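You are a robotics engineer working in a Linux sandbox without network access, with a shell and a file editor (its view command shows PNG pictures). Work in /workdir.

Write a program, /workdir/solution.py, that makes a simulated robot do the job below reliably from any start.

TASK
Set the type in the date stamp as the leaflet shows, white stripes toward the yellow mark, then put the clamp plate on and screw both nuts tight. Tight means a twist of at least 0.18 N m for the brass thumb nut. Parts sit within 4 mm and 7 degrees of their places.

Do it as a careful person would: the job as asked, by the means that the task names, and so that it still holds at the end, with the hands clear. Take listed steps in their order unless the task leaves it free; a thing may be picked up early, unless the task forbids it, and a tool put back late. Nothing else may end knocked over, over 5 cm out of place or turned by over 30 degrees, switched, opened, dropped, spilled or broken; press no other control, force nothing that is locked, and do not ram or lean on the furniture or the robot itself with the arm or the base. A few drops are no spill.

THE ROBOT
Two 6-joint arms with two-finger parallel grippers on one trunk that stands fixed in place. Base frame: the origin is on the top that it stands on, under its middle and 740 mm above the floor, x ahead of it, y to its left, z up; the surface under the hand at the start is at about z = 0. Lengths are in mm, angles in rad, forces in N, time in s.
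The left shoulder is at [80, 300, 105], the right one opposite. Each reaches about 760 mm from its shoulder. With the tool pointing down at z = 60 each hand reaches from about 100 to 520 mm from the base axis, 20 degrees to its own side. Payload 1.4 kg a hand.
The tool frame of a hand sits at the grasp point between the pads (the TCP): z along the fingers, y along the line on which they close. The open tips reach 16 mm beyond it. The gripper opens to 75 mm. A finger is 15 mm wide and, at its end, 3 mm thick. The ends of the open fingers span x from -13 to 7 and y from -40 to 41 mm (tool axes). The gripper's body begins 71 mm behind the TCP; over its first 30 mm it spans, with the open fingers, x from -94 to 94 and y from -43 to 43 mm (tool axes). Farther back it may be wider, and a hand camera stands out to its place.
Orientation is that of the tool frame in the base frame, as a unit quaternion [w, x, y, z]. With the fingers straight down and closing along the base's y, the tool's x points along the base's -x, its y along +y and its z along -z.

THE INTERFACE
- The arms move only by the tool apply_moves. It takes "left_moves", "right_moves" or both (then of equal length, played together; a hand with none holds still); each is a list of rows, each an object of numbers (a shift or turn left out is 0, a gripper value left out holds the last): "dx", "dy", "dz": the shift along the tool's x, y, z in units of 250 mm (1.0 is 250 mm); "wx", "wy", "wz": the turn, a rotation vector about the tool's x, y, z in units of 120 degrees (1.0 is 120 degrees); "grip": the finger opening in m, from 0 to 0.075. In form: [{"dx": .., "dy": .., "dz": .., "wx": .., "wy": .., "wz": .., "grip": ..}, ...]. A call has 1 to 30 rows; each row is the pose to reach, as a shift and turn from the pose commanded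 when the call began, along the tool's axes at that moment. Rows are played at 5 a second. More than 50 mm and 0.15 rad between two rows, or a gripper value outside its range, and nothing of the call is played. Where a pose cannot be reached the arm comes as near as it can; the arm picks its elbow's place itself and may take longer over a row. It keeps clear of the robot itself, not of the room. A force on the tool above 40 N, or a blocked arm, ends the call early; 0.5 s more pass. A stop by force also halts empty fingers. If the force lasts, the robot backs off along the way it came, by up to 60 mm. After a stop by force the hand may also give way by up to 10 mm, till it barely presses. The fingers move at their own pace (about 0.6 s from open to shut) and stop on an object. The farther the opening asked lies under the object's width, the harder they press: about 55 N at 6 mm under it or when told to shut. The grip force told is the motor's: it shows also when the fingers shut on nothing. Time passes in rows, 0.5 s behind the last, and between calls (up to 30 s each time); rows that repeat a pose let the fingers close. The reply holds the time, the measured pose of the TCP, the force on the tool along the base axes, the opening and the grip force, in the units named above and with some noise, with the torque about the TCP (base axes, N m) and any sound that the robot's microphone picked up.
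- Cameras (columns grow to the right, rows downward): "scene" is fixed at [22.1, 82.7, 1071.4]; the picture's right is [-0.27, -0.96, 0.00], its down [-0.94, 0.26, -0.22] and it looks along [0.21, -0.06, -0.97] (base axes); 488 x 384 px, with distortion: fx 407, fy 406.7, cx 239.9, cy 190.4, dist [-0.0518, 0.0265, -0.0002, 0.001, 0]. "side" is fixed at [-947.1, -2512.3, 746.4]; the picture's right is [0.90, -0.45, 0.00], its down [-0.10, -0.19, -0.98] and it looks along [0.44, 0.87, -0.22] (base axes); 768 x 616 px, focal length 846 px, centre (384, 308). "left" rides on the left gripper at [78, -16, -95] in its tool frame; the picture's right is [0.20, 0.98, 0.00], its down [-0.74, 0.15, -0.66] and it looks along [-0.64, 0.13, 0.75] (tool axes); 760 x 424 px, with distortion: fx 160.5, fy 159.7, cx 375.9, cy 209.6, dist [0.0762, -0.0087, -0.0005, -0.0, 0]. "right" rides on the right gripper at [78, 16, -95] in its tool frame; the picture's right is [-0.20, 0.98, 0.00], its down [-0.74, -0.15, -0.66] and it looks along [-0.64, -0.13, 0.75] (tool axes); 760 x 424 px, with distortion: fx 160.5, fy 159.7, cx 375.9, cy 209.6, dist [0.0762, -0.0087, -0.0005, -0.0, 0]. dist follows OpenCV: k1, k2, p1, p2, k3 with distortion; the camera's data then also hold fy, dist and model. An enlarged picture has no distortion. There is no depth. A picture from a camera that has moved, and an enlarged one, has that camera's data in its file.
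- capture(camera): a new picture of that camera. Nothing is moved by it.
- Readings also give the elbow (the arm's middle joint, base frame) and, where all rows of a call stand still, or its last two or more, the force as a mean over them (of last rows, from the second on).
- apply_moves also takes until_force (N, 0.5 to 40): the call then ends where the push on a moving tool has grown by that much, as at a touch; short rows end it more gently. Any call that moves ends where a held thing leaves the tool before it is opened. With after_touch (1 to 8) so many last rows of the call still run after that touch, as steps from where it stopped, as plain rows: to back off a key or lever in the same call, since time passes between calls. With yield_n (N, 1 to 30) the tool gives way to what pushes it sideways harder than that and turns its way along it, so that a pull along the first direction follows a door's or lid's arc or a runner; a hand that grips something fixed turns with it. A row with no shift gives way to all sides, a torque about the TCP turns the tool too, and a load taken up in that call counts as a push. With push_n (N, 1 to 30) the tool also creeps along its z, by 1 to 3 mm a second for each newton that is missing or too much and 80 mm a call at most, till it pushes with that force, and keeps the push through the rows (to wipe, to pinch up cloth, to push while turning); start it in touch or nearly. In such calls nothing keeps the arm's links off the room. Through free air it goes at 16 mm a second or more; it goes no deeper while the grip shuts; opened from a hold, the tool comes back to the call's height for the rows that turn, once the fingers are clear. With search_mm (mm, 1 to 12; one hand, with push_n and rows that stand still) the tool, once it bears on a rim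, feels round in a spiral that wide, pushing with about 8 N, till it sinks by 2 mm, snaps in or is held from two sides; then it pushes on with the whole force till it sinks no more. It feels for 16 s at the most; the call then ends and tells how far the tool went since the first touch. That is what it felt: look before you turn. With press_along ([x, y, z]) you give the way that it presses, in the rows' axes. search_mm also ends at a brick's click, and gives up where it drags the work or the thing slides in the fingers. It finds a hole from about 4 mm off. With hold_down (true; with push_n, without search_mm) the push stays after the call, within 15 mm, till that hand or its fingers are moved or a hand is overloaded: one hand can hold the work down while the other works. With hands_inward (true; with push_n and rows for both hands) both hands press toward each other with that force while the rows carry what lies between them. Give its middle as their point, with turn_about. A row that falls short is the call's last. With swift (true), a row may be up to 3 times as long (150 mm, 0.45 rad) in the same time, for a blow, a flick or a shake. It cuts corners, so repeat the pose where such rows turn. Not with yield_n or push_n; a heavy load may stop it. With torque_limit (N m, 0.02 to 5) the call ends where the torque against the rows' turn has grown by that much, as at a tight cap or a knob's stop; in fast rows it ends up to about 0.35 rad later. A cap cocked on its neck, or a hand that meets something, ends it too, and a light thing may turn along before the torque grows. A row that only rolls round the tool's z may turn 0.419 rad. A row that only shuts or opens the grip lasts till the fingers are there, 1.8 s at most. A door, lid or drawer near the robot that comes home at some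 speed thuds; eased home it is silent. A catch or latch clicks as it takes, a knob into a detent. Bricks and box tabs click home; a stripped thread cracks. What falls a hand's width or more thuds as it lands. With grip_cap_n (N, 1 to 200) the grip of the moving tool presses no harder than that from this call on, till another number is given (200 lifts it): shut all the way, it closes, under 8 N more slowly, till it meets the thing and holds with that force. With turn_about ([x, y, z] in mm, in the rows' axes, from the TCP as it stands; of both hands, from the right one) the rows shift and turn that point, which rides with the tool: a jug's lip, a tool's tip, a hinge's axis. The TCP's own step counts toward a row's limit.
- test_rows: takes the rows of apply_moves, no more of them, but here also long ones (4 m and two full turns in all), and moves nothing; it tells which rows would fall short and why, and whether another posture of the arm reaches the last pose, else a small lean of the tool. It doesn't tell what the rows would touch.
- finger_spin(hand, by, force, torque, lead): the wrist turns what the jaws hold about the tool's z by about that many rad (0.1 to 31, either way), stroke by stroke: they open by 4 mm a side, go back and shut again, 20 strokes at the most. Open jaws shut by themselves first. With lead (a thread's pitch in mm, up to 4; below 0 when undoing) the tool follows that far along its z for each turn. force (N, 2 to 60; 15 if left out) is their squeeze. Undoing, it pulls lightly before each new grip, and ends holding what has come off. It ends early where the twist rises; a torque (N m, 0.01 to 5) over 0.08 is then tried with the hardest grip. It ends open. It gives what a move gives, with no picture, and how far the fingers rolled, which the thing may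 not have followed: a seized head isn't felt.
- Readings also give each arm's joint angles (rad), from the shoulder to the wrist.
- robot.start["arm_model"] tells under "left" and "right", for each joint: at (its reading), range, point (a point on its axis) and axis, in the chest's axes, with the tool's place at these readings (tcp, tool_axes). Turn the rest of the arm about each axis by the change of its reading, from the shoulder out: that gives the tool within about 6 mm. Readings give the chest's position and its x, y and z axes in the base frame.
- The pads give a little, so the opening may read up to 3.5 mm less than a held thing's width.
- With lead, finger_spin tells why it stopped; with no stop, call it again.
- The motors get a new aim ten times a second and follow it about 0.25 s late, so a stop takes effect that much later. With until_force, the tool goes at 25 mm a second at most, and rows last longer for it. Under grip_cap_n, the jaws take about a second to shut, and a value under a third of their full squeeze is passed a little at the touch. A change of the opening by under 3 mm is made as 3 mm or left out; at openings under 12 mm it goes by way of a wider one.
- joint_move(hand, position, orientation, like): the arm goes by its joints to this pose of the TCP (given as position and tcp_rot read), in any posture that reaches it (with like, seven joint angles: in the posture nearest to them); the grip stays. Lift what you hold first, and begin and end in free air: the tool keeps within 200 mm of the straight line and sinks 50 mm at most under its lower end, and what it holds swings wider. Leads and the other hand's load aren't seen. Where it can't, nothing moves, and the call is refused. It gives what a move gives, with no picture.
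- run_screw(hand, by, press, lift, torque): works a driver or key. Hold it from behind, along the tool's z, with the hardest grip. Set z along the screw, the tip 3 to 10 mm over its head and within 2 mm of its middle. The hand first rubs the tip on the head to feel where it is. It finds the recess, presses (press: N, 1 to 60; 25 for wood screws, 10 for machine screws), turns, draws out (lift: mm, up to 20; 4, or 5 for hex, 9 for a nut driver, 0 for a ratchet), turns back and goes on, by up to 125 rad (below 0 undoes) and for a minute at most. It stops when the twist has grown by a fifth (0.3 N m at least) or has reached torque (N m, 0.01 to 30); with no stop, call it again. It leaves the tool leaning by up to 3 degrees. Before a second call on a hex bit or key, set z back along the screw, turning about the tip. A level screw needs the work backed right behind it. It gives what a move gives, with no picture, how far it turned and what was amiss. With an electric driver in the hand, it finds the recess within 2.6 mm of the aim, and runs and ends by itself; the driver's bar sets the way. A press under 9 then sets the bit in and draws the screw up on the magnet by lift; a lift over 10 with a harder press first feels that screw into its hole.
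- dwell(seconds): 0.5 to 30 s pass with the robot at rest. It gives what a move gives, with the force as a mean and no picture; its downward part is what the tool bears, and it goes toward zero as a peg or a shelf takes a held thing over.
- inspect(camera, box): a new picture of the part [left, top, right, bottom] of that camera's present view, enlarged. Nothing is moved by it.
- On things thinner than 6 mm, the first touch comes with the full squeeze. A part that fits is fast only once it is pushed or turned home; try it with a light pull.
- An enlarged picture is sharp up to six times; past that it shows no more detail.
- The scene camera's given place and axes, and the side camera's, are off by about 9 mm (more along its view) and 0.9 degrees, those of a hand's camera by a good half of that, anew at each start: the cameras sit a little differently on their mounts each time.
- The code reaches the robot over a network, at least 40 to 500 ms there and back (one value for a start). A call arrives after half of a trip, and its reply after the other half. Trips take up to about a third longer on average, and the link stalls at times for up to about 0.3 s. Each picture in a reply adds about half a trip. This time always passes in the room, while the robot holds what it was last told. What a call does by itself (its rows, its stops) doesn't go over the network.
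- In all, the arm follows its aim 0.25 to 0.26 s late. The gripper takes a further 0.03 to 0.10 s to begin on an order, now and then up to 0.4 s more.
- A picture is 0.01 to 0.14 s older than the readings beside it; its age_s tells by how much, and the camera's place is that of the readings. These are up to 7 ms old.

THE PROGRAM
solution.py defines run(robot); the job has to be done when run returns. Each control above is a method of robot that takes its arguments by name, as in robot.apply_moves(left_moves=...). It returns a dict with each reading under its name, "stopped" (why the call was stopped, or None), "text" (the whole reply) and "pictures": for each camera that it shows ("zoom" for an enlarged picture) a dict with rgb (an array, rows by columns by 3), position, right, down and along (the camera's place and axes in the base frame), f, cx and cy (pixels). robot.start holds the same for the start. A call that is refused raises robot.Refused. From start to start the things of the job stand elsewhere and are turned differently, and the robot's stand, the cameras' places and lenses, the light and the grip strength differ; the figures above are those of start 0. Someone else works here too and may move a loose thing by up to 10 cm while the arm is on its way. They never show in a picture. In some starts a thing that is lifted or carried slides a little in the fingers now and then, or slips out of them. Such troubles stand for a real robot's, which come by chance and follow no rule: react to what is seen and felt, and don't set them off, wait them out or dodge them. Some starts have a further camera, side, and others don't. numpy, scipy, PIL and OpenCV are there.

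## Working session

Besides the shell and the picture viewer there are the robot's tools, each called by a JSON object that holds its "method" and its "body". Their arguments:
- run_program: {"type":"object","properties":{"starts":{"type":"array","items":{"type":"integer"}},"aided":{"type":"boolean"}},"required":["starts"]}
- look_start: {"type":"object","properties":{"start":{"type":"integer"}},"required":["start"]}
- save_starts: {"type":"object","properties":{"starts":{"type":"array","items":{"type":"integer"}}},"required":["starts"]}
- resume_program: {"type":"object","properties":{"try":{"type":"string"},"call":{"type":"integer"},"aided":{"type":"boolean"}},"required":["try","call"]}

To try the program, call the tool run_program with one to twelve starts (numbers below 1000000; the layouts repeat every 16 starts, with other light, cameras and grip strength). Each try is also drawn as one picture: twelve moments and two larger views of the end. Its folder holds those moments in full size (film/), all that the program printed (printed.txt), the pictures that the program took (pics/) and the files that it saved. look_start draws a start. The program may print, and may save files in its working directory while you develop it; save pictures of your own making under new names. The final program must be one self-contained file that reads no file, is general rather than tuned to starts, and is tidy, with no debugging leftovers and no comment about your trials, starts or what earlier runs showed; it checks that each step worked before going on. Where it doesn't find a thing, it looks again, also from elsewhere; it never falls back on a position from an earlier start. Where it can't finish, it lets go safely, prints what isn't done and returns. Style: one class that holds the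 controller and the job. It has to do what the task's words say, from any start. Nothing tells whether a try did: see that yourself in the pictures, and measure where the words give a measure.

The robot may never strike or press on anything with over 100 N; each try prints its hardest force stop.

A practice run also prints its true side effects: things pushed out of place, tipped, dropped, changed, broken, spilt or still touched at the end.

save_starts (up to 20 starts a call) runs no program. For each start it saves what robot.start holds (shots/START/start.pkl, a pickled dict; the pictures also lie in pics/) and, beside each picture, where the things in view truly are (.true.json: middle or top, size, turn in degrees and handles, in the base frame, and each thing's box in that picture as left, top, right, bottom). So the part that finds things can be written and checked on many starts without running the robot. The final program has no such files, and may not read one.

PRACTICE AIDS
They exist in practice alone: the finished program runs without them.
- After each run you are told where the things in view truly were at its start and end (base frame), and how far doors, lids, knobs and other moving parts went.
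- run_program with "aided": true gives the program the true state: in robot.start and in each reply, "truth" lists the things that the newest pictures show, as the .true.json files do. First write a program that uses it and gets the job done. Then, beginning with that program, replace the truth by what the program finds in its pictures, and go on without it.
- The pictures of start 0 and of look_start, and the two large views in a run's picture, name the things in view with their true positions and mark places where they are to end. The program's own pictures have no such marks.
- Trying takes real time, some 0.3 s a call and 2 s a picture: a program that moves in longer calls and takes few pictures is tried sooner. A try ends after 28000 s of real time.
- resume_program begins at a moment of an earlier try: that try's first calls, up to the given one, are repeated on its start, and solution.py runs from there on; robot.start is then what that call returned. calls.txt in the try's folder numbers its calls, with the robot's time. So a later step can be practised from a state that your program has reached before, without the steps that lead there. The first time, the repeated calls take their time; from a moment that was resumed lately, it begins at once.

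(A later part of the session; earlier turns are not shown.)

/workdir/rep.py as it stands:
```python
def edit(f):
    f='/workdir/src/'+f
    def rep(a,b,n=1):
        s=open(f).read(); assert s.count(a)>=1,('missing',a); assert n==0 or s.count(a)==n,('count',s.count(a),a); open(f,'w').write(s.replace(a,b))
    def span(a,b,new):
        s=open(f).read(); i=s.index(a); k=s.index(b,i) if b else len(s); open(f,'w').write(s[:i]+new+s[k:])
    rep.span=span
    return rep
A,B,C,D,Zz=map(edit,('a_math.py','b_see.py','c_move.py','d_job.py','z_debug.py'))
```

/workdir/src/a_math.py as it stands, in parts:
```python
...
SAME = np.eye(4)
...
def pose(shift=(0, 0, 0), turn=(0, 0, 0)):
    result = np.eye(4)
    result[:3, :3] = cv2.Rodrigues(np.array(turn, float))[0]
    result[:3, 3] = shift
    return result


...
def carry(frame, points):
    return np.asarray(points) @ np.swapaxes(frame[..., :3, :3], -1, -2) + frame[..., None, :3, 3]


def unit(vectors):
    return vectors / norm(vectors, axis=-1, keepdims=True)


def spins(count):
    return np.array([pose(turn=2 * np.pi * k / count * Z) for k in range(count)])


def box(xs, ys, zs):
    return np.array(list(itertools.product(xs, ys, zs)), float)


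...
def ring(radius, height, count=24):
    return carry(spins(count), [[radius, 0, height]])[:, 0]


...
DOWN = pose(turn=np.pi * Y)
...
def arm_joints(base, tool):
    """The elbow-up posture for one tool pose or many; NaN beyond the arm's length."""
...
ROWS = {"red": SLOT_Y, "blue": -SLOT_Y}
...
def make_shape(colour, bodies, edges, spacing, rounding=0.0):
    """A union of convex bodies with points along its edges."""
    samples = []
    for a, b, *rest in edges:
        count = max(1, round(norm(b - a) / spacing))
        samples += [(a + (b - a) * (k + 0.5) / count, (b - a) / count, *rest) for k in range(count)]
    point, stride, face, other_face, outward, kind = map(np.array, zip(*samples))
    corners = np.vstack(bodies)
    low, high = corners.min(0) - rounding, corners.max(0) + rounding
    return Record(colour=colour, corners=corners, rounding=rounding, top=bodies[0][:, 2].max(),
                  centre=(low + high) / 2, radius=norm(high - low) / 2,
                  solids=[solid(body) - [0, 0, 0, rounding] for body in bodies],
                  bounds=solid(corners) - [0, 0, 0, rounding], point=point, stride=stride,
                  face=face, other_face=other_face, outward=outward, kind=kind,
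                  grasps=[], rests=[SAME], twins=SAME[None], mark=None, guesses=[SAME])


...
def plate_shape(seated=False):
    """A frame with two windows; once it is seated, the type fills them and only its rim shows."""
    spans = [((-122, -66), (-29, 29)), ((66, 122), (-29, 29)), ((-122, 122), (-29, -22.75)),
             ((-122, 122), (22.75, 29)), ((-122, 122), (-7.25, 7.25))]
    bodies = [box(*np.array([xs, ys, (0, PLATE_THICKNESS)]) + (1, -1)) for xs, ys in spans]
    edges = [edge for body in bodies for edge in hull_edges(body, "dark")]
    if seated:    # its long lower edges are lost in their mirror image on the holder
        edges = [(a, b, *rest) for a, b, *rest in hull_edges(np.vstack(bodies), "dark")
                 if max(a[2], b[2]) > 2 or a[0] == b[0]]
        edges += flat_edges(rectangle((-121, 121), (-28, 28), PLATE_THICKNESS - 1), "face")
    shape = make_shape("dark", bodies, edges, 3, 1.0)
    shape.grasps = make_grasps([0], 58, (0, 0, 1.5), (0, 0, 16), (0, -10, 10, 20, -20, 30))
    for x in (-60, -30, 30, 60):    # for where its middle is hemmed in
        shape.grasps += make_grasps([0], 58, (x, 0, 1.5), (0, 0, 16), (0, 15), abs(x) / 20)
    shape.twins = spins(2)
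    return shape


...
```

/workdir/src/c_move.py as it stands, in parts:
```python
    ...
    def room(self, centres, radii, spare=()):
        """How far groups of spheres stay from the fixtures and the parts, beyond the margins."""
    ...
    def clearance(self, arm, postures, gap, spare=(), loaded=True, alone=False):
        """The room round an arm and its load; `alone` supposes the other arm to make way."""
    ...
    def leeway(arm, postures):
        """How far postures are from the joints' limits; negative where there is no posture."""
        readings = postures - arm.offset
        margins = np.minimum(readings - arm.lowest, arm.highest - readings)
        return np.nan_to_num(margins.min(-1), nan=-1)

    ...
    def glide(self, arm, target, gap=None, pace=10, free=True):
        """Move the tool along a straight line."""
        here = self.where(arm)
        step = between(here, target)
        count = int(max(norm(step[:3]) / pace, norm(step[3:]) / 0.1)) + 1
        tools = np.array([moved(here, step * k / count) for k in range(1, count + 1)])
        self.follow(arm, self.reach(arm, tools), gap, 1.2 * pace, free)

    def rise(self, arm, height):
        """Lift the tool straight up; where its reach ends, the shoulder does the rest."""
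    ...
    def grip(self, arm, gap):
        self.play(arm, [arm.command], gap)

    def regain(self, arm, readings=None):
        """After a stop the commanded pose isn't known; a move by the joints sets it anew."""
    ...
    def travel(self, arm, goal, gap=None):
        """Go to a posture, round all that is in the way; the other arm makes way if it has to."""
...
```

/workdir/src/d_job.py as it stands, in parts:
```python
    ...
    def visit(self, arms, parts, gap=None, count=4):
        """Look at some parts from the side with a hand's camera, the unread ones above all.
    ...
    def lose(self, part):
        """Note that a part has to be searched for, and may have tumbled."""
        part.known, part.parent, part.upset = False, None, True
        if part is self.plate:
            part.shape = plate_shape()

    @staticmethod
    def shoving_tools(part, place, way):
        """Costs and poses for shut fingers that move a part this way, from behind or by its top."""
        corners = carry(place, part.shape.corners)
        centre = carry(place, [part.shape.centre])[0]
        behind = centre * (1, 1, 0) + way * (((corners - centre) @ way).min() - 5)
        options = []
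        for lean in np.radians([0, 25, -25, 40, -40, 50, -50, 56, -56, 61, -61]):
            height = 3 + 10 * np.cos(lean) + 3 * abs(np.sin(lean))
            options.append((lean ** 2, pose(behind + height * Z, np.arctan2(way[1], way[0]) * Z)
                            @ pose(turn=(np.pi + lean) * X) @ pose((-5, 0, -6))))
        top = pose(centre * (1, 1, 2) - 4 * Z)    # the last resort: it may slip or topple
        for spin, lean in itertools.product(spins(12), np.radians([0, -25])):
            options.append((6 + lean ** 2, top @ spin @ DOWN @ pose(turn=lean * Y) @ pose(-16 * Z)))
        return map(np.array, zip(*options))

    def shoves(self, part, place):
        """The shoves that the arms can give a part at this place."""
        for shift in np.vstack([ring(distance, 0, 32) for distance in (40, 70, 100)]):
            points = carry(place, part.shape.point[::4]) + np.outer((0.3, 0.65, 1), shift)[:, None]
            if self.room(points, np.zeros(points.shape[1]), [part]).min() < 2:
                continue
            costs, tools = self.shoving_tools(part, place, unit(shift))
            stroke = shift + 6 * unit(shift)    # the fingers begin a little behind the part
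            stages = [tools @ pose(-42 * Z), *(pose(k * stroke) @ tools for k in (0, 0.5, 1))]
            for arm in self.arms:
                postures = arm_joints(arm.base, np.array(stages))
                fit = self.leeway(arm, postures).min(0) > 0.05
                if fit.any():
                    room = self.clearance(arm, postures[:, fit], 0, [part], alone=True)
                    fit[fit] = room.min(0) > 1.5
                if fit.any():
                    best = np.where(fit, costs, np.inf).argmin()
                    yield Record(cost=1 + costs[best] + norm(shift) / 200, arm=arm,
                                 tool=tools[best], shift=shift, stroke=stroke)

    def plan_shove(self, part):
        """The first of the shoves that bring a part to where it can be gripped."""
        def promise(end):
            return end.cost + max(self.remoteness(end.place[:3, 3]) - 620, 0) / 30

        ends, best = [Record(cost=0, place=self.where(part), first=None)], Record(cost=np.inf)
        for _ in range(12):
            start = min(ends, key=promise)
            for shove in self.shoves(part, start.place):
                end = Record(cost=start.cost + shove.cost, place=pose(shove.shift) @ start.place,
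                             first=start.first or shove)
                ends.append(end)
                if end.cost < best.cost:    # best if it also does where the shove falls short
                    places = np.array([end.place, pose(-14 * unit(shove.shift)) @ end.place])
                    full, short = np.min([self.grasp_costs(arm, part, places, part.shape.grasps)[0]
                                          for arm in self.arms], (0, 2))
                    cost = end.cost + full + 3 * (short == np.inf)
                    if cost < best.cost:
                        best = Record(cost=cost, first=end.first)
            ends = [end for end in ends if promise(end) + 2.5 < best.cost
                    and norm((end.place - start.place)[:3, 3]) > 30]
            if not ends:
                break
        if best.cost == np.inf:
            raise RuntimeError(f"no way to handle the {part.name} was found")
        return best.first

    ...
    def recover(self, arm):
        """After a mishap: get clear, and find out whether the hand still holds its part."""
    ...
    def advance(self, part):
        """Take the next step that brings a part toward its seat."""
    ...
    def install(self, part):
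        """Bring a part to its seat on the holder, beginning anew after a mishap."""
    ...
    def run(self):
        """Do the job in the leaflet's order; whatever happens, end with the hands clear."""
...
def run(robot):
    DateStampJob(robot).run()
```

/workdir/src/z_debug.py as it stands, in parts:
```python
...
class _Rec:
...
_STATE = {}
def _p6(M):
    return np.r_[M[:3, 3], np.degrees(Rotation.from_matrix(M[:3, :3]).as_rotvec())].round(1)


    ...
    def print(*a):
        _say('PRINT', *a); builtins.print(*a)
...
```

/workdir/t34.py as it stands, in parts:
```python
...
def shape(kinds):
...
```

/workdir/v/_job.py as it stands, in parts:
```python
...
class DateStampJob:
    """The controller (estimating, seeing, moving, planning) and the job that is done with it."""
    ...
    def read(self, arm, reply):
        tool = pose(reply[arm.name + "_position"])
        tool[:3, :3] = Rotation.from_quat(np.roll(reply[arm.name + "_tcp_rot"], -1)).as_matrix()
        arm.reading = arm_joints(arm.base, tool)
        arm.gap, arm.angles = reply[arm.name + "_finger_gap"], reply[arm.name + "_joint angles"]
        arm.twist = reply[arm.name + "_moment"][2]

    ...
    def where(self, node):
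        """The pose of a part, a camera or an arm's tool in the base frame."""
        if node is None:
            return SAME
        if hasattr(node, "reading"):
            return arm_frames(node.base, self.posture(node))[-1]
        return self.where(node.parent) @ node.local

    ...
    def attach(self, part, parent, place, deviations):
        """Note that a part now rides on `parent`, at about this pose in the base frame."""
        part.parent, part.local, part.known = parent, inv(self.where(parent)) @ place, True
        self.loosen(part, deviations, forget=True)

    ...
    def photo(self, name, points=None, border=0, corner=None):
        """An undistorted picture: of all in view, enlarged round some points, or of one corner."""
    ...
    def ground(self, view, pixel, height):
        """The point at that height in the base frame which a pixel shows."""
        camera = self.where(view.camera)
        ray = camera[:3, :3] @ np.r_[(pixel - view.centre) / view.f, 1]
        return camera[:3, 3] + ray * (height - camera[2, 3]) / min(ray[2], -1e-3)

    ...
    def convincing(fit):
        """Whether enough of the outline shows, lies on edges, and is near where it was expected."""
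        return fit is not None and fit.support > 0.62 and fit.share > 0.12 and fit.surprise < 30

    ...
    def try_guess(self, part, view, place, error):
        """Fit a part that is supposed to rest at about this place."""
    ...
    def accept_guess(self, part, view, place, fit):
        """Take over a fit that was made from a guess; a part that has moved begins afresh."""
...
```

```bash
cd /workdir; python3 - <<'E'
from rep import *
A('''SMALL_PART_COLOURS = ("red", "blue", "brass")
''','''SMALL_PART_COLOURS = ("red", "blue", "brass")
# A part that was dropped may lie on other things: heights and slopes to try, and the added doubt.
PERCHES = [(0, 0), (32, 0), (50, 0), (12, 0), (28, -0.2), (28, 0.2)]
PERCH_DOUBT = np.array([6, 6, 10, 0.1, 0.1, 0.03])
''')
B('''    def guesses(self, view, blob, parts):
''','''    def perched(self, part, place):
        """Whether a part that may have fallen would be so near other things as to lie on them."""
        points = carry(place, part.shape.point[::3])
        return part.upset and self.room(points, np.zeros(len(points)), [part]) < 12

    def fallen(self, colour):
        return any(part.upset and part.parent is None and part.shape.colour == colour
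                   for part in self.parts)

    def guesses(self, view, blob, parts):
''')
B('''            for rest in shape.rests:
                places = spins(48) @ rest
                height = carry(rest, [shape.centre])[0, 2]
''','''            for (floor, _), rest in itertools.product(PERCHES[:1 + 2 * part.upset], shape.rests):
                places = pose(floor * Z) @ spins(48) @ rest
                height = carry(places[0], [shape.centre])[0, 2]
''')
B('''                result.append((misfit[best] + 0.8 * (rest[2, 2] < 0.9), part, places[best]))
''','''                if floor == 0 or self.perched(part, places[best]):
                    result.append((misfit[best] + 0.8 * (rest[2, 2] < 0.9), part, places[best]))
''')
B('''        deviations = [error, error, 0.5, 0.01, 0.01, error / part.shape.radius]
''','''        deviations = (PERCH_DOUBT * self.perched(part, place)
                      + (error, error, 0.5, 0.01, 0.01, error / part.shape.radius))
''')
B('''            self.attach(part, None, place @ twin, (40, 40, 0.4, 0.004, 0.004, 0.3))
''','''            deviations = PERCH_DOUBT * self.perched(part, place) + (40, 40, 0.4, 0.004, 0.004, 0.3)
            self.attach(part, None, place @ twin, deviations)
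''')
B('''        points = np.array([self.ground(view, pixel, 6) for pixel in rim])
''','''        height = 55 if self.fallen(colour) else 6
        points = np.array([self.ground(view, pixel, height) for pixel in rim])
''')
B('''    def discover(self, name):
''','''    def confirm(self, name, part, place):
        """Fit the holder or the plate about where its template matched."""
        view = self.photo(name, carry(place, part.shape.corners), 25)
        eye = self.where(view.camera)[:3, 3]
        trials = []
        for height, slope in PERCHES:
            guess = pose((eye - place[:3, 3]) * height / eye[2]) @ place @ pose(turn=slope * Y)
            perched = self.perched(part, guess)
            fit = self.try_guess(part, view, guess, 4) if perched or height == 0 else None
            if self.convincing(fit) and fit.share > 0.45 and fit.support > 0.72 + 0.06 * perched:
                trials.append((guess, fit))
        if trials:
            self.accept_guess(part, view, *max(trials, key=lambda trial: trial[1].support))

    def discover(self, name):
''')
B('''                        close = self.photo(name, carry(place, part.shape.corners), 25)
                        fit = self.try_guess(part, close, place, 4)
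                        if self.convincing(fit) and fit.share > 0.45 and fit.support > 0.72:
                            self.accept_guess(part, close, place, fit)
''','''                        self.confirm(name, part, place)
''')
B('''            alike += [self.holder] * (colour == "brass")
''','''            alike += [self.holder] * (colour == "brass" and not self.fallen(colour))
''')
D('''            unread = self.unread([part, self.holder])
            if not unread:
                return
''','''            if part.parent is None and self.perched(part, self.where(part)):
                self.visit(self.arms, [part])
            unread = self.unread([part, self.holder])
            if not unread:
                return
''')
D('''        self.glide(arm, target @ pose(-9 * Z), pace=14)
        self.glide(arm, target, pace=5)
''','''        self.glide(arm, target @ pose(-9 * Z), pace=14)
        if part is self.plate:    # it is thin, so the fingertips go right down to the table
            target = pose(-1.5 * Z) @ target
        self.glide(arm, target, pace=5)
''')
E
awk 'length>100 {print FILENAME": "FNR": "length}' src/[a-d]*.py; cat hooks/h24.py hooks/h30.py; cat build.py
```

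```text
def _HOOK(job):
    for a in job.arms:
        job.read(a, job.robot.start); a.astray = True; job.regain(a)
    a = job.arms[0]; a.held = None
    T0 = job.where(a).copy(); _say('T0', T0[:3].round(2).tolist())
    for x, y in ((110, 76), (150, 76), (110, 106), (110, 56), (85, 90)):
        T = T0.copy(); T[:3, 3] = (x, y, 55)
        job.glide(a, T)
        for z in np.arange(49, 24, -3):
            T[2, 3] = z
            job.glide(a, T, free=False)
            r = job.robot.log[-1][2]
            F = np.array(r['left_contact_force']); M = np.array(r['left_moment']) * 1000; p = np.array(r['left_position'])
            if F[2] > 9:
                p0 = p + np.cross(F, M) / (F @ F); u = F / norm(F)
                _say('CONTACT', x, y, job.where(a)[:3, 3], 'reading', p, 'F', F, 'line z=0', p0 - u * p0[2] / u[2], u)
                if x == 110 and y == 76:
                    job.photo('scene', np.array([[30, 100, 30.]]), 150)
                    job.photo('right', np.array([[30, 100, 30.]]), 120)
                    try: job.robot.capture(camera='side')
                    except Exception as e: _say(e)
                break
        else: _say('NO CONTACT', x, y)
        T[2, 3] = 55; job.glide(a, T)
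def _HOOK(job):
    job.shift_holder()
    job.park(job.arms[0], -0.5)
import sys,glob
# python3 build.py [final | debug [resume.pkl] [hook.py]]
src=''.join(open(f).read() for f in sorted(glob.glob('/workdir/src/[a-y]_*.py')))
if sys.argv[1:2]!=['final']:
    res=[a for a in sys.argv[1:] if a.endswith('.pkl')]; hook=[a for a in sys.argv[1:] if a.endswith('.py')]
    src+=open('/workdir/src/z_debug.py').read()+'\n\n_RESUME = %r\n'%['/workdir/'+r for r in res]
    src+=open(hook[0]).read() if hook else 'def _HOOK(job): job.run()\n'
compile(src,'solution.py','exec'); open('/workdir/solution.py','w').write(src); print(len(src.split('\n')),'lines')
```

```bash
cd /workdir; cat > hooks/h40.py <<'E'
def _take(job, part):
    t0 = job.robot.t
    for k in range(9):
        if part.parent in job.arms:
            print('TOOK', part.name, 'tries', k, '%.0f s' % (job.robot.t - t0)); return True
        try:
            for a in job.arms: job.recover(a)
            job.advance(part)
        except RuntimeError as e: print('T', e)
    print('FAILED', part.name); return False


def _drop(job, part, rng, xr, yr, z):
    arm = part.parent
    for _ in range(2000):
        rel = pose((rng.uniform(-xr, xr), rng.uniform(-yr, yr), z), rng.uniform(-np.pi, np.pi) * Z)
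        q = arm_joints(arm.base, job.where(job.holder) @ rel @ inv(part.local))
        if job.leeway(arm, q) > 0.1 and job.clearance(arm, q, 75) > 2: break
    else: print('no drop place'); return
    job.travel(arm, q); job.grip(arm, min(arm.width + 20, 75)); job.lose(part); arm.held = None
    print('DROP', part.name, _p6(rel)); job.rise(arm, 40)


def _HOOK(job):
    rng = np.random.default_rng(_STATE['base'])
    for a in job.arms:
        job.read(a, job.robot.start); a.astray = True; job.regain(a)
    if '136' in _STATE['ck']: job.lose(job.plate)
    for k in range(4):
        if not _take(job, job.plate): return
        _drop(job, job.plate, rng, 140, 60, 62)
    job.install(job.plate)
    for k in range(4):
        if not _take(job, job.nuts[0]): return
        _drop(job, job.nuts[0], rng, 115, 22, 60)
    DateStampJob.set_type = lambda s: None
    job.run()
E
for s in 130 133 143; do grep "INSTALL clamp" runs/046_start$s/trace.txt | cut -c1-60; done
```

```text
 290 p117  312.2 INSTALL clamp plate call 290 offsets [array
 309 p123  342.2 INSTALL clamp plate call 309 offsets [array
 289 p121  316.5 INSTALL clamp plate call 289 offsets [array
```

```bash
cd /workdir; python3 build.py debug runs/046_start136/ck_363.pkl runs/046_start130/ck_290.pkl runs/046_start133/ck_309.pkl runs/046_start143/ck_289.pkl hooks/h40.py; sed -n 376,380p runs/046_start136/calls.txt | cut -c1-150
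```

```text
2325 lines
376 432.9 s apply_moves
377 433.3 s inspect
378 436.9 s apply_moves
379 437.8 s joint_move
380 438.0 s inspect
```

{"method": "resume_program", "body": {"try": "046_start136", "call": 378}}

```text
start 136: the program ran to its end; ended at 637 s after 82 calls; force stops 0; side effects: none; picture: runs/047_start136/film.png
truly, at the start (base frame, mm): type holder middle [252.0, 220.0, 24.0], turned -178.0 degrees; red word block middle [345.0, 345.0, 17.0], turned -37.0 degrees; red day block middle [269.0, -150.0, 17.0], turned -23.0 degrees; red month block middle [339.0, 415.0, 17.0], turned 143.0 degrees; red year block middle [413.0, 317.0, 17.0], turned -19.0 degrees; blue word block middle [145.0, 26.0, 17.0], turned -90.0 degrees; blue day block middle [536.0, 379.0, 17.0], turned -167.0 degrees; blue month block middle [194.0, -31.0, 17.0], turned 152.0 degrees; blue year block middle [588.0, 426.0, 17.0], turned -28.0 degrees; clamp plate middle [441.0, 57.0, 4.0], turned 46.0 degrees; brass thumb nut middle [527.0, 290.0, 7.0], turned -5.0 degrees; brass thumb nut middle [293.0, 16.0, 7.0], turned -46.0 degrees; date stamp leaflet middle [551.0, -56.0, 133.0], turned -135.0 degrees
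truly, at the end (base frame, mm): type holder middle [252.0, 220.0, 24.0], turned -178.0 degrees; red word block middle [210.0, 206.0, 38.0], turned -178.0 degrees; red day block middle [243.0, 207.0, 39.0], turned -178.0 degrees; red month block middle [267.0, 205.0, 37.0], turned -178.0 degrees; red year block middle [299.0, 206.0, 37.0], turned -178.0 degrees; blue word block middle [210.0, 234.0, 37.0], turned -178.0 degrees; blue day block middle [242.0, 235.0, 37.0], turned -178.0 degrees; blue month block middle [266.0, 235.0, 37.0], turned -178.0 degrees; blue year block middle [298.0, 237.0, 37.0], turned -178.0 degrees; clamp plate middle [131.0, 158.0, 18.0], turned 178.0 degrees; brass thumb nut middle [527.0, 290.0, 7.0], turned -5.0 degrees; brass thumb nut middle [293.0, 16.0, 7.0], turned -46.0 degrees
TOOK clamp plate tries 1 22 s
DROP clamp plate [126.2  48.9  62.    0.    0.    5.5]
T no way to handle the clamp plate was found
T no way to handle the clamp plate was found
T no way to handle the clamp plate was found
T no way to handle the clamp plate was found
T no way to handle the clamp plate was found
T no way to handle the clamp plate was found
T no way to handle the clamp plate was found
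T no way to handle the clamp plate was found
T no way to handle the clamp plate was found
FAILED clamp plate
sim 637 s, wall 331 s, 82 calls
```

```bash
cd /workdir; cut -c1-200 runs/047_start136/trace.txt | grep -v "fit clamp plate scene" | head -90 | tail -62
```

```text
  23 p11   461.1     fit clamp plate left sup 0.73 share 0.80 surp 0.2 [ 0.3  0.2 -0.1 -0.   0.1  0.2]
  23 p11   461.1    hold [  -0.9   -0.2   17.2 -180.     0.3    0.3]
  23 p11   461.1 PRINT TOOK clamp plate tries 1 22 s
  24 p11   465.1     follow left [136.  169.6  76.9] err [ 2.  -0.2 -2.2] mrad [  3.   3.   6. -13.   5.   1.] [0 0 1 0 0 0] gap 57.4 F [1.8, -2.1, 1.2] M -0.03
  25 p11   466.2     grip left 75 75.0
  25 p11   466.2 PRINT DROP clamp plate [126.2  48.9  62.    0.    0.    5.5]
  26 p11   467.8     follow left [133.5 170.9 117.1] err [-1.4  1.3  0.3] mrad [ 1. -9.  4.  3. -1.  1.] [0 0 0 1 0 0] gap 75.0 F [-1.5, 1.5, -3.9] M 0.0
  26 p11   467.8  > recover left
  26 p11   467.8  > recover right
  26 p11   467.8  > search
  26 p11   467.8  > discover scene
  31 p16   467.8  > park left 0
  32 p16   472.9     follow left [270.9 300.1 178.6] err [-2.9  0.1 -1. ] mrad [-2. -4.  5.  7.  2.  4.] [1 1 0 0 0 1] gap 75.0 F [-1.1, -0.9, -3.0] M 0.06
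  32 p16   472.9  > park right 0
  32 p16   472.9  > discover scene
  37 p21   472.9  > park left 1.1
  38 p21   478.4     follow left [164.1 110.3 178.6] err [-2.3 -4.2 -1. ] mrad [ -9.  12.  -4.  -4. -12.  -8.] [0 1 0 0 0 0] gap 75.0 F [0.8, 1.9, -0.5] M -0.07
  38 p21   478.4  > park right -0.5
  38 p21   478.4  > discover scene
  43 p26   478.4  > discover left
  45 p28   478.4     fit clamp plate left None
  45 p28   478.4     fit clamp plate left sup 0.62 share 0.11 surp 6.5 [ -0.1   2.   13.2   3.6 -13.3   1.6]
  45 p28   478.4     fit clamp plate left sup 0.79 share 0.23 surp 6.0 [  0.9  -0.2  13.    0.2 -13.4   1.1]
  45 p28   478.4     fit clamp plate left None
  45 p28   478.4     fit clamp plate left sup 0.56 share 0.10 surp 1.2 [ 0.1  0.5  5.2 -5.4 -2.4  0.5]
  45 p28   478.4     fit clamp plate left None
  46 p29   478.4     fit clamp plate left sup 0.04 share 0.60 surp 2.7 [ -1.2  10.1 -10.3   1.5  -0.1   3. ]
  46 p29   478.4     fit clamp plate left sup 0.05 share 0.69 surp 3.1 [-3.   8.8 -5.8  1.7  4.4  4.2]
  46 p29   478.4     fit clamp plate left sup 0.05 share 0.77 surp 4.3 [-4.3  6.3 -9.3  0.9  5.6  5.3]
  46 p29   478.4     fit clamp plate left sup 0.04 share 0.61 surp 3.0 [-1.9 11.1 -8.8  2.1  2.9  3. ]
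  46 p29   478.4     fit clamp plate left sup 0.05 share 0.55 surp 6.4 [ -6.9  18.1 -11.8   0.3   6.6  -2.1]
  46 p29   478.4     fit clamp plate left sup 0.04 share 0.68 surp 0.5 [-0.5  5.8 -2.   0.4  0.7  1. ]
  47 p30   478.4     fit clamp plate left sup 0.30 share 0.64 surp 0.3 [-0.8 -1.3  3.1  1.3 -0.3 -1.4]
  47 p30   478.4     fit clamp plate left sup 0.35 share 0.68 surp 6.8 [-10.    1.   21.7  -0.5  -6.8  -2.2]
  47 p30   478.4     fit clamp plate left sup 0.40 share 0.82 surp 3.6 [ 5.5 -0.3 10.3  0.5 10.1  0.1]
  47 p30   478.4     fit clamp plate left sup 0.33 share 0.77 surp 4.6 [-17.6   3.7   5.4   0.8  -8.6  -0.5]
  48 p31   478.4     fit clamp plate left sup 0.40 share 0.84 surp 7.9 [  0.1  -0.9  -4.    6.4 -13.5   5.3]
  48 p31   478.4     fit clamp plate left sup 0.24 share 0.79 surp 20.0 [  3.4  -7.3 -46.5   8.7  -8.5   1.7]
  48 p31   478.4     fit clamp plate left sup 0.33 share 0.73 surp 1.4 [-0.8  6.9  0.4 -2.3 -4.4  1.8]
  48 p31   478.4     fit clamp plate left sup 0.40 share 0.83 surp 12.9 [  3.7  -1.3  -8.7  14.  -13.1   6.2]
  48 p31   478.4     fit clamp plate left sup 0.40 share 0.84 surp 12.6 [  5.8  -4.  -29.   11.2  -2.    4.7]
  48 p31   478.4     fit clamp plate left sup 0.29 share 0.77 surp 22.9 [  5.6  -7.4 -46.9   8.9 -12.1   0.2]
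  48 p31   478.4  > discover right
  50 p33   478.4     fit clamp plate right sup 0.25 share 0.43 surp 6.0 [-6.3 -3.  10.4 -6.4  0.7  7.3]
  50 p33   478.4     fit clamp plate right sup 0.15 share 0.64 surp 3.8 [ 2.7 -1.3  7.6 -8.4  3.   3.9]
  50 p33   478.4     fit clamp plate right sup 0.16 share 0.67 surp 4.0 [ 4.9 -2.1  9.4 -9.2  3.8  2.4]
  50 p33   478.4     fit clamp plate right sup 0.17 share 0.51 surp 7.5 [-7.9  1.2  8.3 -5.6  3.4  8.7]
  50 p33   478.4     fit clamp plate right sup 0.01 share 0.53 surp 0.4 [-2.8  5.5 -1.7 -0.1 -1.2 -0.1]
  50 p33   478.4     fit clamp plate right sup 0.42 share 0.50 surp 11.4 [-2.  10.8  1.1 -5.9 -5.4  9.9]
  51 p34   478.4     fit clamp plate right sup 0.60 share 1.00 surp 9.3 [ 21.3   2.9 -23.8   6.3  12.7   0.2]
  51 p34   478.4     fit clamp plate right sup 0.61 share 1.00 surp 8.1 [ 13.7   2.8 -19.6   6.2  12.8  -0.2]
  51 p34   478.4     fit clamp plate right sup 0.54 share 1.00 surp 7.6 [ 11.    1.  -17.8   6.3  12.7   0.5]
  51 p34   478.4     fit clamp plate right sup 0.16 share 1.00 surp 1.3 [-0.1  0.   3.4  6.2  2.7 -0.4]
  51 p34   478.4     fit clamp plate right sup 0.20 share 1.00 surp 6.9 [-5.4 11.2 16.9  5.8 10.6 -2.3]
  51 p34   478.4     fit clamp plate right sup 0.40 share 1.00 surp 3.6 [ 1.4 11.3 -9.9  6.1 -1.3 -1.5]
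  52 p35   478.4     fit clamp plate right None
  52 p35   478.4     fit clamp plate right None
  52 p35   478.4     fit clamp plate right None
  52 p35   478.4     fit clamp plate right None
  52 p35   478.4     fit clamp plate right None
  52 p35   478.4     fit clamp plate right None
  52 p35   478.4  > park left -0.5
```

View /workdir/runs/047_start136/film.png

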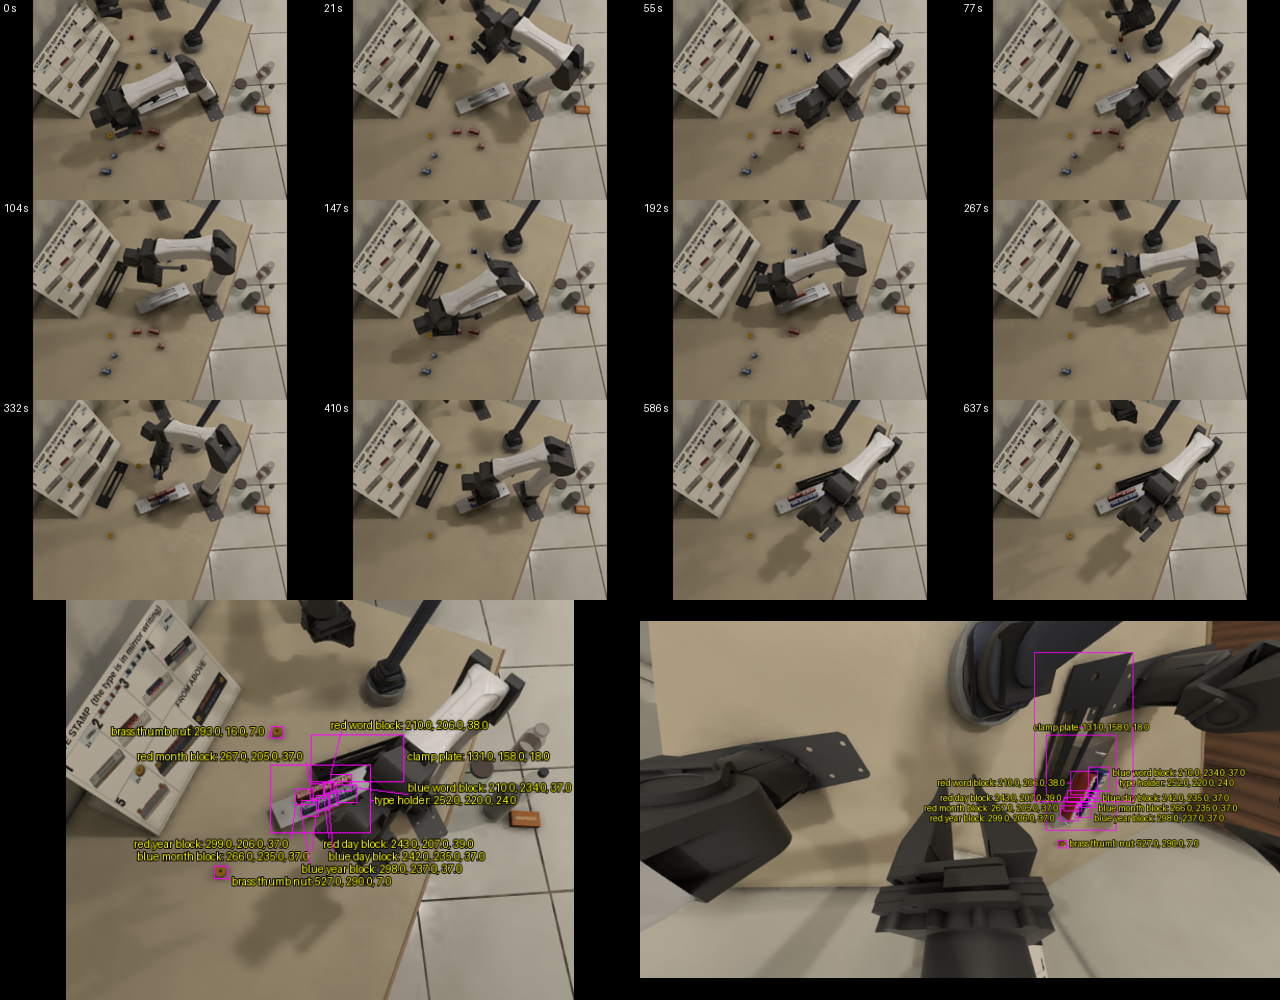

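```bash
cd /workdir; grep -n -E "look|visit|plan|END" runs/047_start136/trace.txt | cut -c1-200 | tail -32; grep -E "fit clamp" runs/047_start136/trace.txt | awk '$9>0.7 && $11>0.45' | cut -c1-150 | tail -22
```

```text
41:  12 p8    447.4    look left clamp plate True [382.4 188.5  24.5  10.4  -9.1  94.9] facing 0
42:  12 p8    447.4  plan clamp plate ('left', array([  0. ,   0. ,  17.5, 180. ,  -0. ,  -0. ]), 58)
46:  14 p9    451.3    look left clamp plate True [382.4 188.9  25.6  10.5  -9.2  94.9] facing 0
49:  16 p10   453.1    look left clamp plate True [382.4 188.9  25.6  10.5  -9.2  94.9] facing 0
223:  64 p45   494.6  > visit
226:  66 p46   502.5    look right clamp plate True [136.6 159.7  14.5  31.3   0.7   0.7] facing 0
227:  66 p46   502.5  plan clamp plate None
232:  66 p46   502.5  > visit
235:  68 p47   519.7    look right clamp plate True [137.4 160.6  15.2  31.5   0.5   0.6] facing 0
236:  68 p47   519.7  plan clamp plate None
241:  68 p47   519.7  > visit
244:  70 p48   535.7    look right clamp plate False [137.4 160.6  15.2  31.5   0.5   0.6] facing 0
245:  70 p48   535.7  plan clamp plate None
250:  70 p48   535.7  > visit
253:  72 p49   551.5    look right clamp plate True [136.8 160.4  15.2  31.6   0.6   0.7] facing 0
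254:  72 p49   551.5  plan clamp plate None
259:  72 p49   551.5  > visit
262:  74 p50   568.8    look right clamp plate False [136.8 160.4  15.2  31.6   0.6   0.7] facing 0
263:  74 p50   568.8  plan clamp plate None
268:  74 p50   568.8  > visit
271:  76 p51   586.1    look right clamp plate True [136.9 160.5  15.3  31.6   0.6   0.7] facing 0
272:  76 p51   586.1  plan clamp plate None
277:  76 p51   586.1  > visit
280:  78 p52   602.8    look right clamp plate True [137.  161.   15.7  31.6   0.6   0.7] facing 0
281:  78 p52   602.8  plan clamp plate None
286:  78 p52   602.8  > visit
289:  80 p53   620.4    look right clamp plate False [137.  161.   15.7  31.6   0.6   0.7] facing 0
290:  80 p53   620.4  plan clamp plate None
295:  80 p53   620.4  > visit
298:  82 p54   636.9    look right clamp plate True [137.4 160.9  15.7  31.7   0.6   0.6] facing 0
299:  82 p54   636.9  plan clamp plate None
303:  82 p54   636.9 END [('holder', True, None, array([ 255.3,  227.6,   -0.1,   -0.3,    0.6, -176. ])), ('red day block', True, 'holder', array([ 247.1,  212.2,   19.5,   -0.1,   -0.3, -175.8])), (
  10 p7    444.6     fit clamp plate scene sup 0.92 share 1.00 surp 8.3 [ -2.7  -2.   22.4   2.5 -12.   -0.4]
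  10 p7    444.6     fit clamp plate scene sup 0.92 share 1.00 surp 6.4 [-14.3   0.4  -8.3   1.4 -12.1  -0.5]
  10 p7    444.6     fit clamp plate scene sup 0.92 share 1.00 surp 13.2 [-20.4   1.7 -24.5   1.7 -12.3  -0.5]
  10 p7    444.6     fit clamp plate scene sup 0.90 share 1.00 surp 5.9 [ -6.4  -1.1  12.5   3.5 -12.2  -0.3]
  10 p7    444.6     fit clamp plate scene sup 0.92 share 1.00 surp 1.8 [-13.    0.   -1.1   1.8  -0.7  -0.7]
  10 p7    444.6     fit clamp plate scene sup 0.82 share 1.00 surp 11.4 [ -6.8  -0.1  -2.8   3.3 -20.5   0.2]
  12 p8    447.4     fit clamp plate left sup 0.82 share 1.00 surp 8.2 [ 3.9 -1.   1.9 -2.6 -0.8 -0. ]
  16 p10   453.1     fit clamp plate left sup 0.71 share 0.88 surp 0.3 [0.3 0.1 0.4 0.  0.1 0. ]
  23 p11   461.1     fit clamp plate left sup 0.73 share 0.80 surp 0.2 [ 0.3  0.2 -0.1 -0.   0.1  0.2]
  64 p45   494.6     fit clamp plate right sup 0.82 share 0.94 surp 26.2 [ 0.6 -0.1 14.9 31.4  0.6  0.7]
  66 p46   502.5     fit clamp plate right sup 0.73 share 0.76 surp 2.2 [ 0.9  2.7  2.4  0.3  0.1 -0.3]
  76 p51   586.1     fit clamp plate right sup 0.73 share 0.74 surp 0.1 [ 0.6  0.8  0.1  0.1 -0.1  0.1]
```

```bash
cd /workdir; python3 - <<'E'
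from rep import *
A('''grasps=[], rests=[SAME], twins=SAME[None], mark=None, guesses=[SAME])''','''grasps=[], rests=[SAME], twins=SAME[None], mark=None, guesses=[SAME], hollows=[])''')
A('''abs(x) / 20)
''','''abs(x) / 20)
    shape.hollows = box((-50, 0, 50), ROWS.values(), [1])
''')
D.span('''    @staticmethod
    def shoving_tools''','''    def plan_shove''','''    @staticmethod
    def shoving_tools(part, place, way):
        """Costs and poses for shut fingers that move a part this way: from behind, or from above."""
        corners = carry(place, part.shape.corners)
        centre = carry(place, [part.shape.centre])[0] * (1, 1, 0)
        behind = centre + way * (((corners - centre) @ way).min() - 5)
        options = []
        for lean in np.radians([0, 25, -25, 40, -40, 50, -50, 56, -56, 61, -61]):
            height = max(corners[:, 2].min(), 0) + 3 + 10 * np.cos(lean) + 3 * abs(np.sin(lean))
            options.append((lean ** 2, pose(behind + height * Z, np.arctan2(way[1], way[0]) * Z)
                            @ pose(turn=(np.pi + lean) * X) @ pose((-5, 0, -6))))
        if len(part.shape.hollows):
            cost, spots = 0.5, carry(place, part.shape.hollows)
        else:    # the last resort: dragged by its top, it may slip or topple
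            cost, spots = 6, [centre + (corners[:, 2].max() - 4) * Z]
        for spot, spin, lean in itertools.product(spots, spins(12), np.radians([0, -25])):
            tool = pose(spot) @ spin @ DOWN @ pose(turn=lean * Y) @ pose(-16 * Z)
            options.append((cost + lean ** 2, tool))
        return map(np.array, zip(*options))

    def shoves(self, part, place):
        """The shoves that the arms can give a part at this place."""
        points = carry(place, part.shape.point[::4])
        for shift in np.vstack([ring(distance, 0, 32) for distance in (40, 70, 100)]):
            path = points + np.outer((0, 0.3, 0.65, 1), shift)[:, None]
            room = self.room(path, np.zeros(len(points)), [part])
            if room.min() < min(room[0] - 0.5, 2):
                continue
            costs, tools = self.shoving_tools(part, place, unit(shift))
            stroke = shift + 6 * unit(shift)    # the fingers begin a little behind the part
            stages = [tools @ pose(-42 * Z), *(pose(k * stroke) @ tools for k in (0, 0.5, 1))]
            for arm in self.arms:
                postures = arm_joints(arm.base, np.array(stages))
                fit = self.leeway(arm, postures).min(0) > 0.05
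                if fit.any():
                    room = self.clearance(arm, postures[:, fit], 0, [part], alone=True)
                    fit[fit] = room.min(0) > 1.5
                if fit.any():
                    best = np.where(fit, costs, np.inf).argmin()
                    yield Record(cost=1 + costs[best] + norm(shift) / 200, arm=arm,
                                 tool=tools[best], shift=shift, stroke=stroke)

''')
E
sed -n '/def plan_shove/,/def shove/p' src/d_job.py; cat t50.py
```

```text
    def plan_shove(self, part):
        """The first of the shoves that bring a part to where it can be gripped."""
        def promise(end):
            return end.cost + max(self.remoteness(end.place[:3, 3]) - 620, 0) / 30

        ends, best = [Record(cost=0, place=self.where(part), first=None)], Record(cost=np.inf)
        for _ in range(12):
            start = min(ends, key=promise)
            for shove in self.shoves(part, start.place):
                end = Record(cost=start.cost + shove.cost, place=pose(shove.shift) @ start.place,
                             first=start.first or shove)
                ends.append(end)
                if end.cost < best.cost:    # best if it also does where the shove falls short
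                    places = np.array([end.place, pose(-14 * unit(shove.shift)) @ end.place])
                    full, short = np.min([self.grasp_costs(arm, part, places, part.shape.grasps)[0]
                                          for arm in self.arms], (0, 2))
                    cost = end.cost + full + 3 * (short == np.inf)
                    if cost < best.cost:
                        best = Record(cost=cost, first=end.first)
            ends = [end for end in ends if promise(end) + 2.5 < best.cost
                    and norm((end.place - start.place)[:3, 3]) > 30]
            if not ends:
                break
        if best.cost == np.inf:
            raise RuntimeError(f"no way to handle the {part.name} was found")
        return best.first

    def shove(self, part):
from ck import *
for f in sys.argv[1:]:
    j=job(f); nut=[p for p in j.parts if p.parent is None and p is not j.holder]; nut=max(nut,key=lambda p:min(np.linalg.norm((j.where(p)-a.base)[:2,3]) for a in j.arms))
    print(f,nut.name)
    for k in range(6):
        t=time.time(); m=j.plan(nut)
        if m: print('  grasp',m.arm.name,j.where(nut)[:2,3]); break
        s=j.plan_shove(nut); print('  at',j.where(nut)[:2,3],s.arm.name,'lean %.0f'%np.degrees(np.arccos(-s.tool[2,2])),'z %.0f'%s.tool[2,3],s.shift,'%.1f s'%(time.time()-t))
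        nut.local=J.pose(s.shift*(1-9/np.linalg.norm(s.shift)))@nut.local
```

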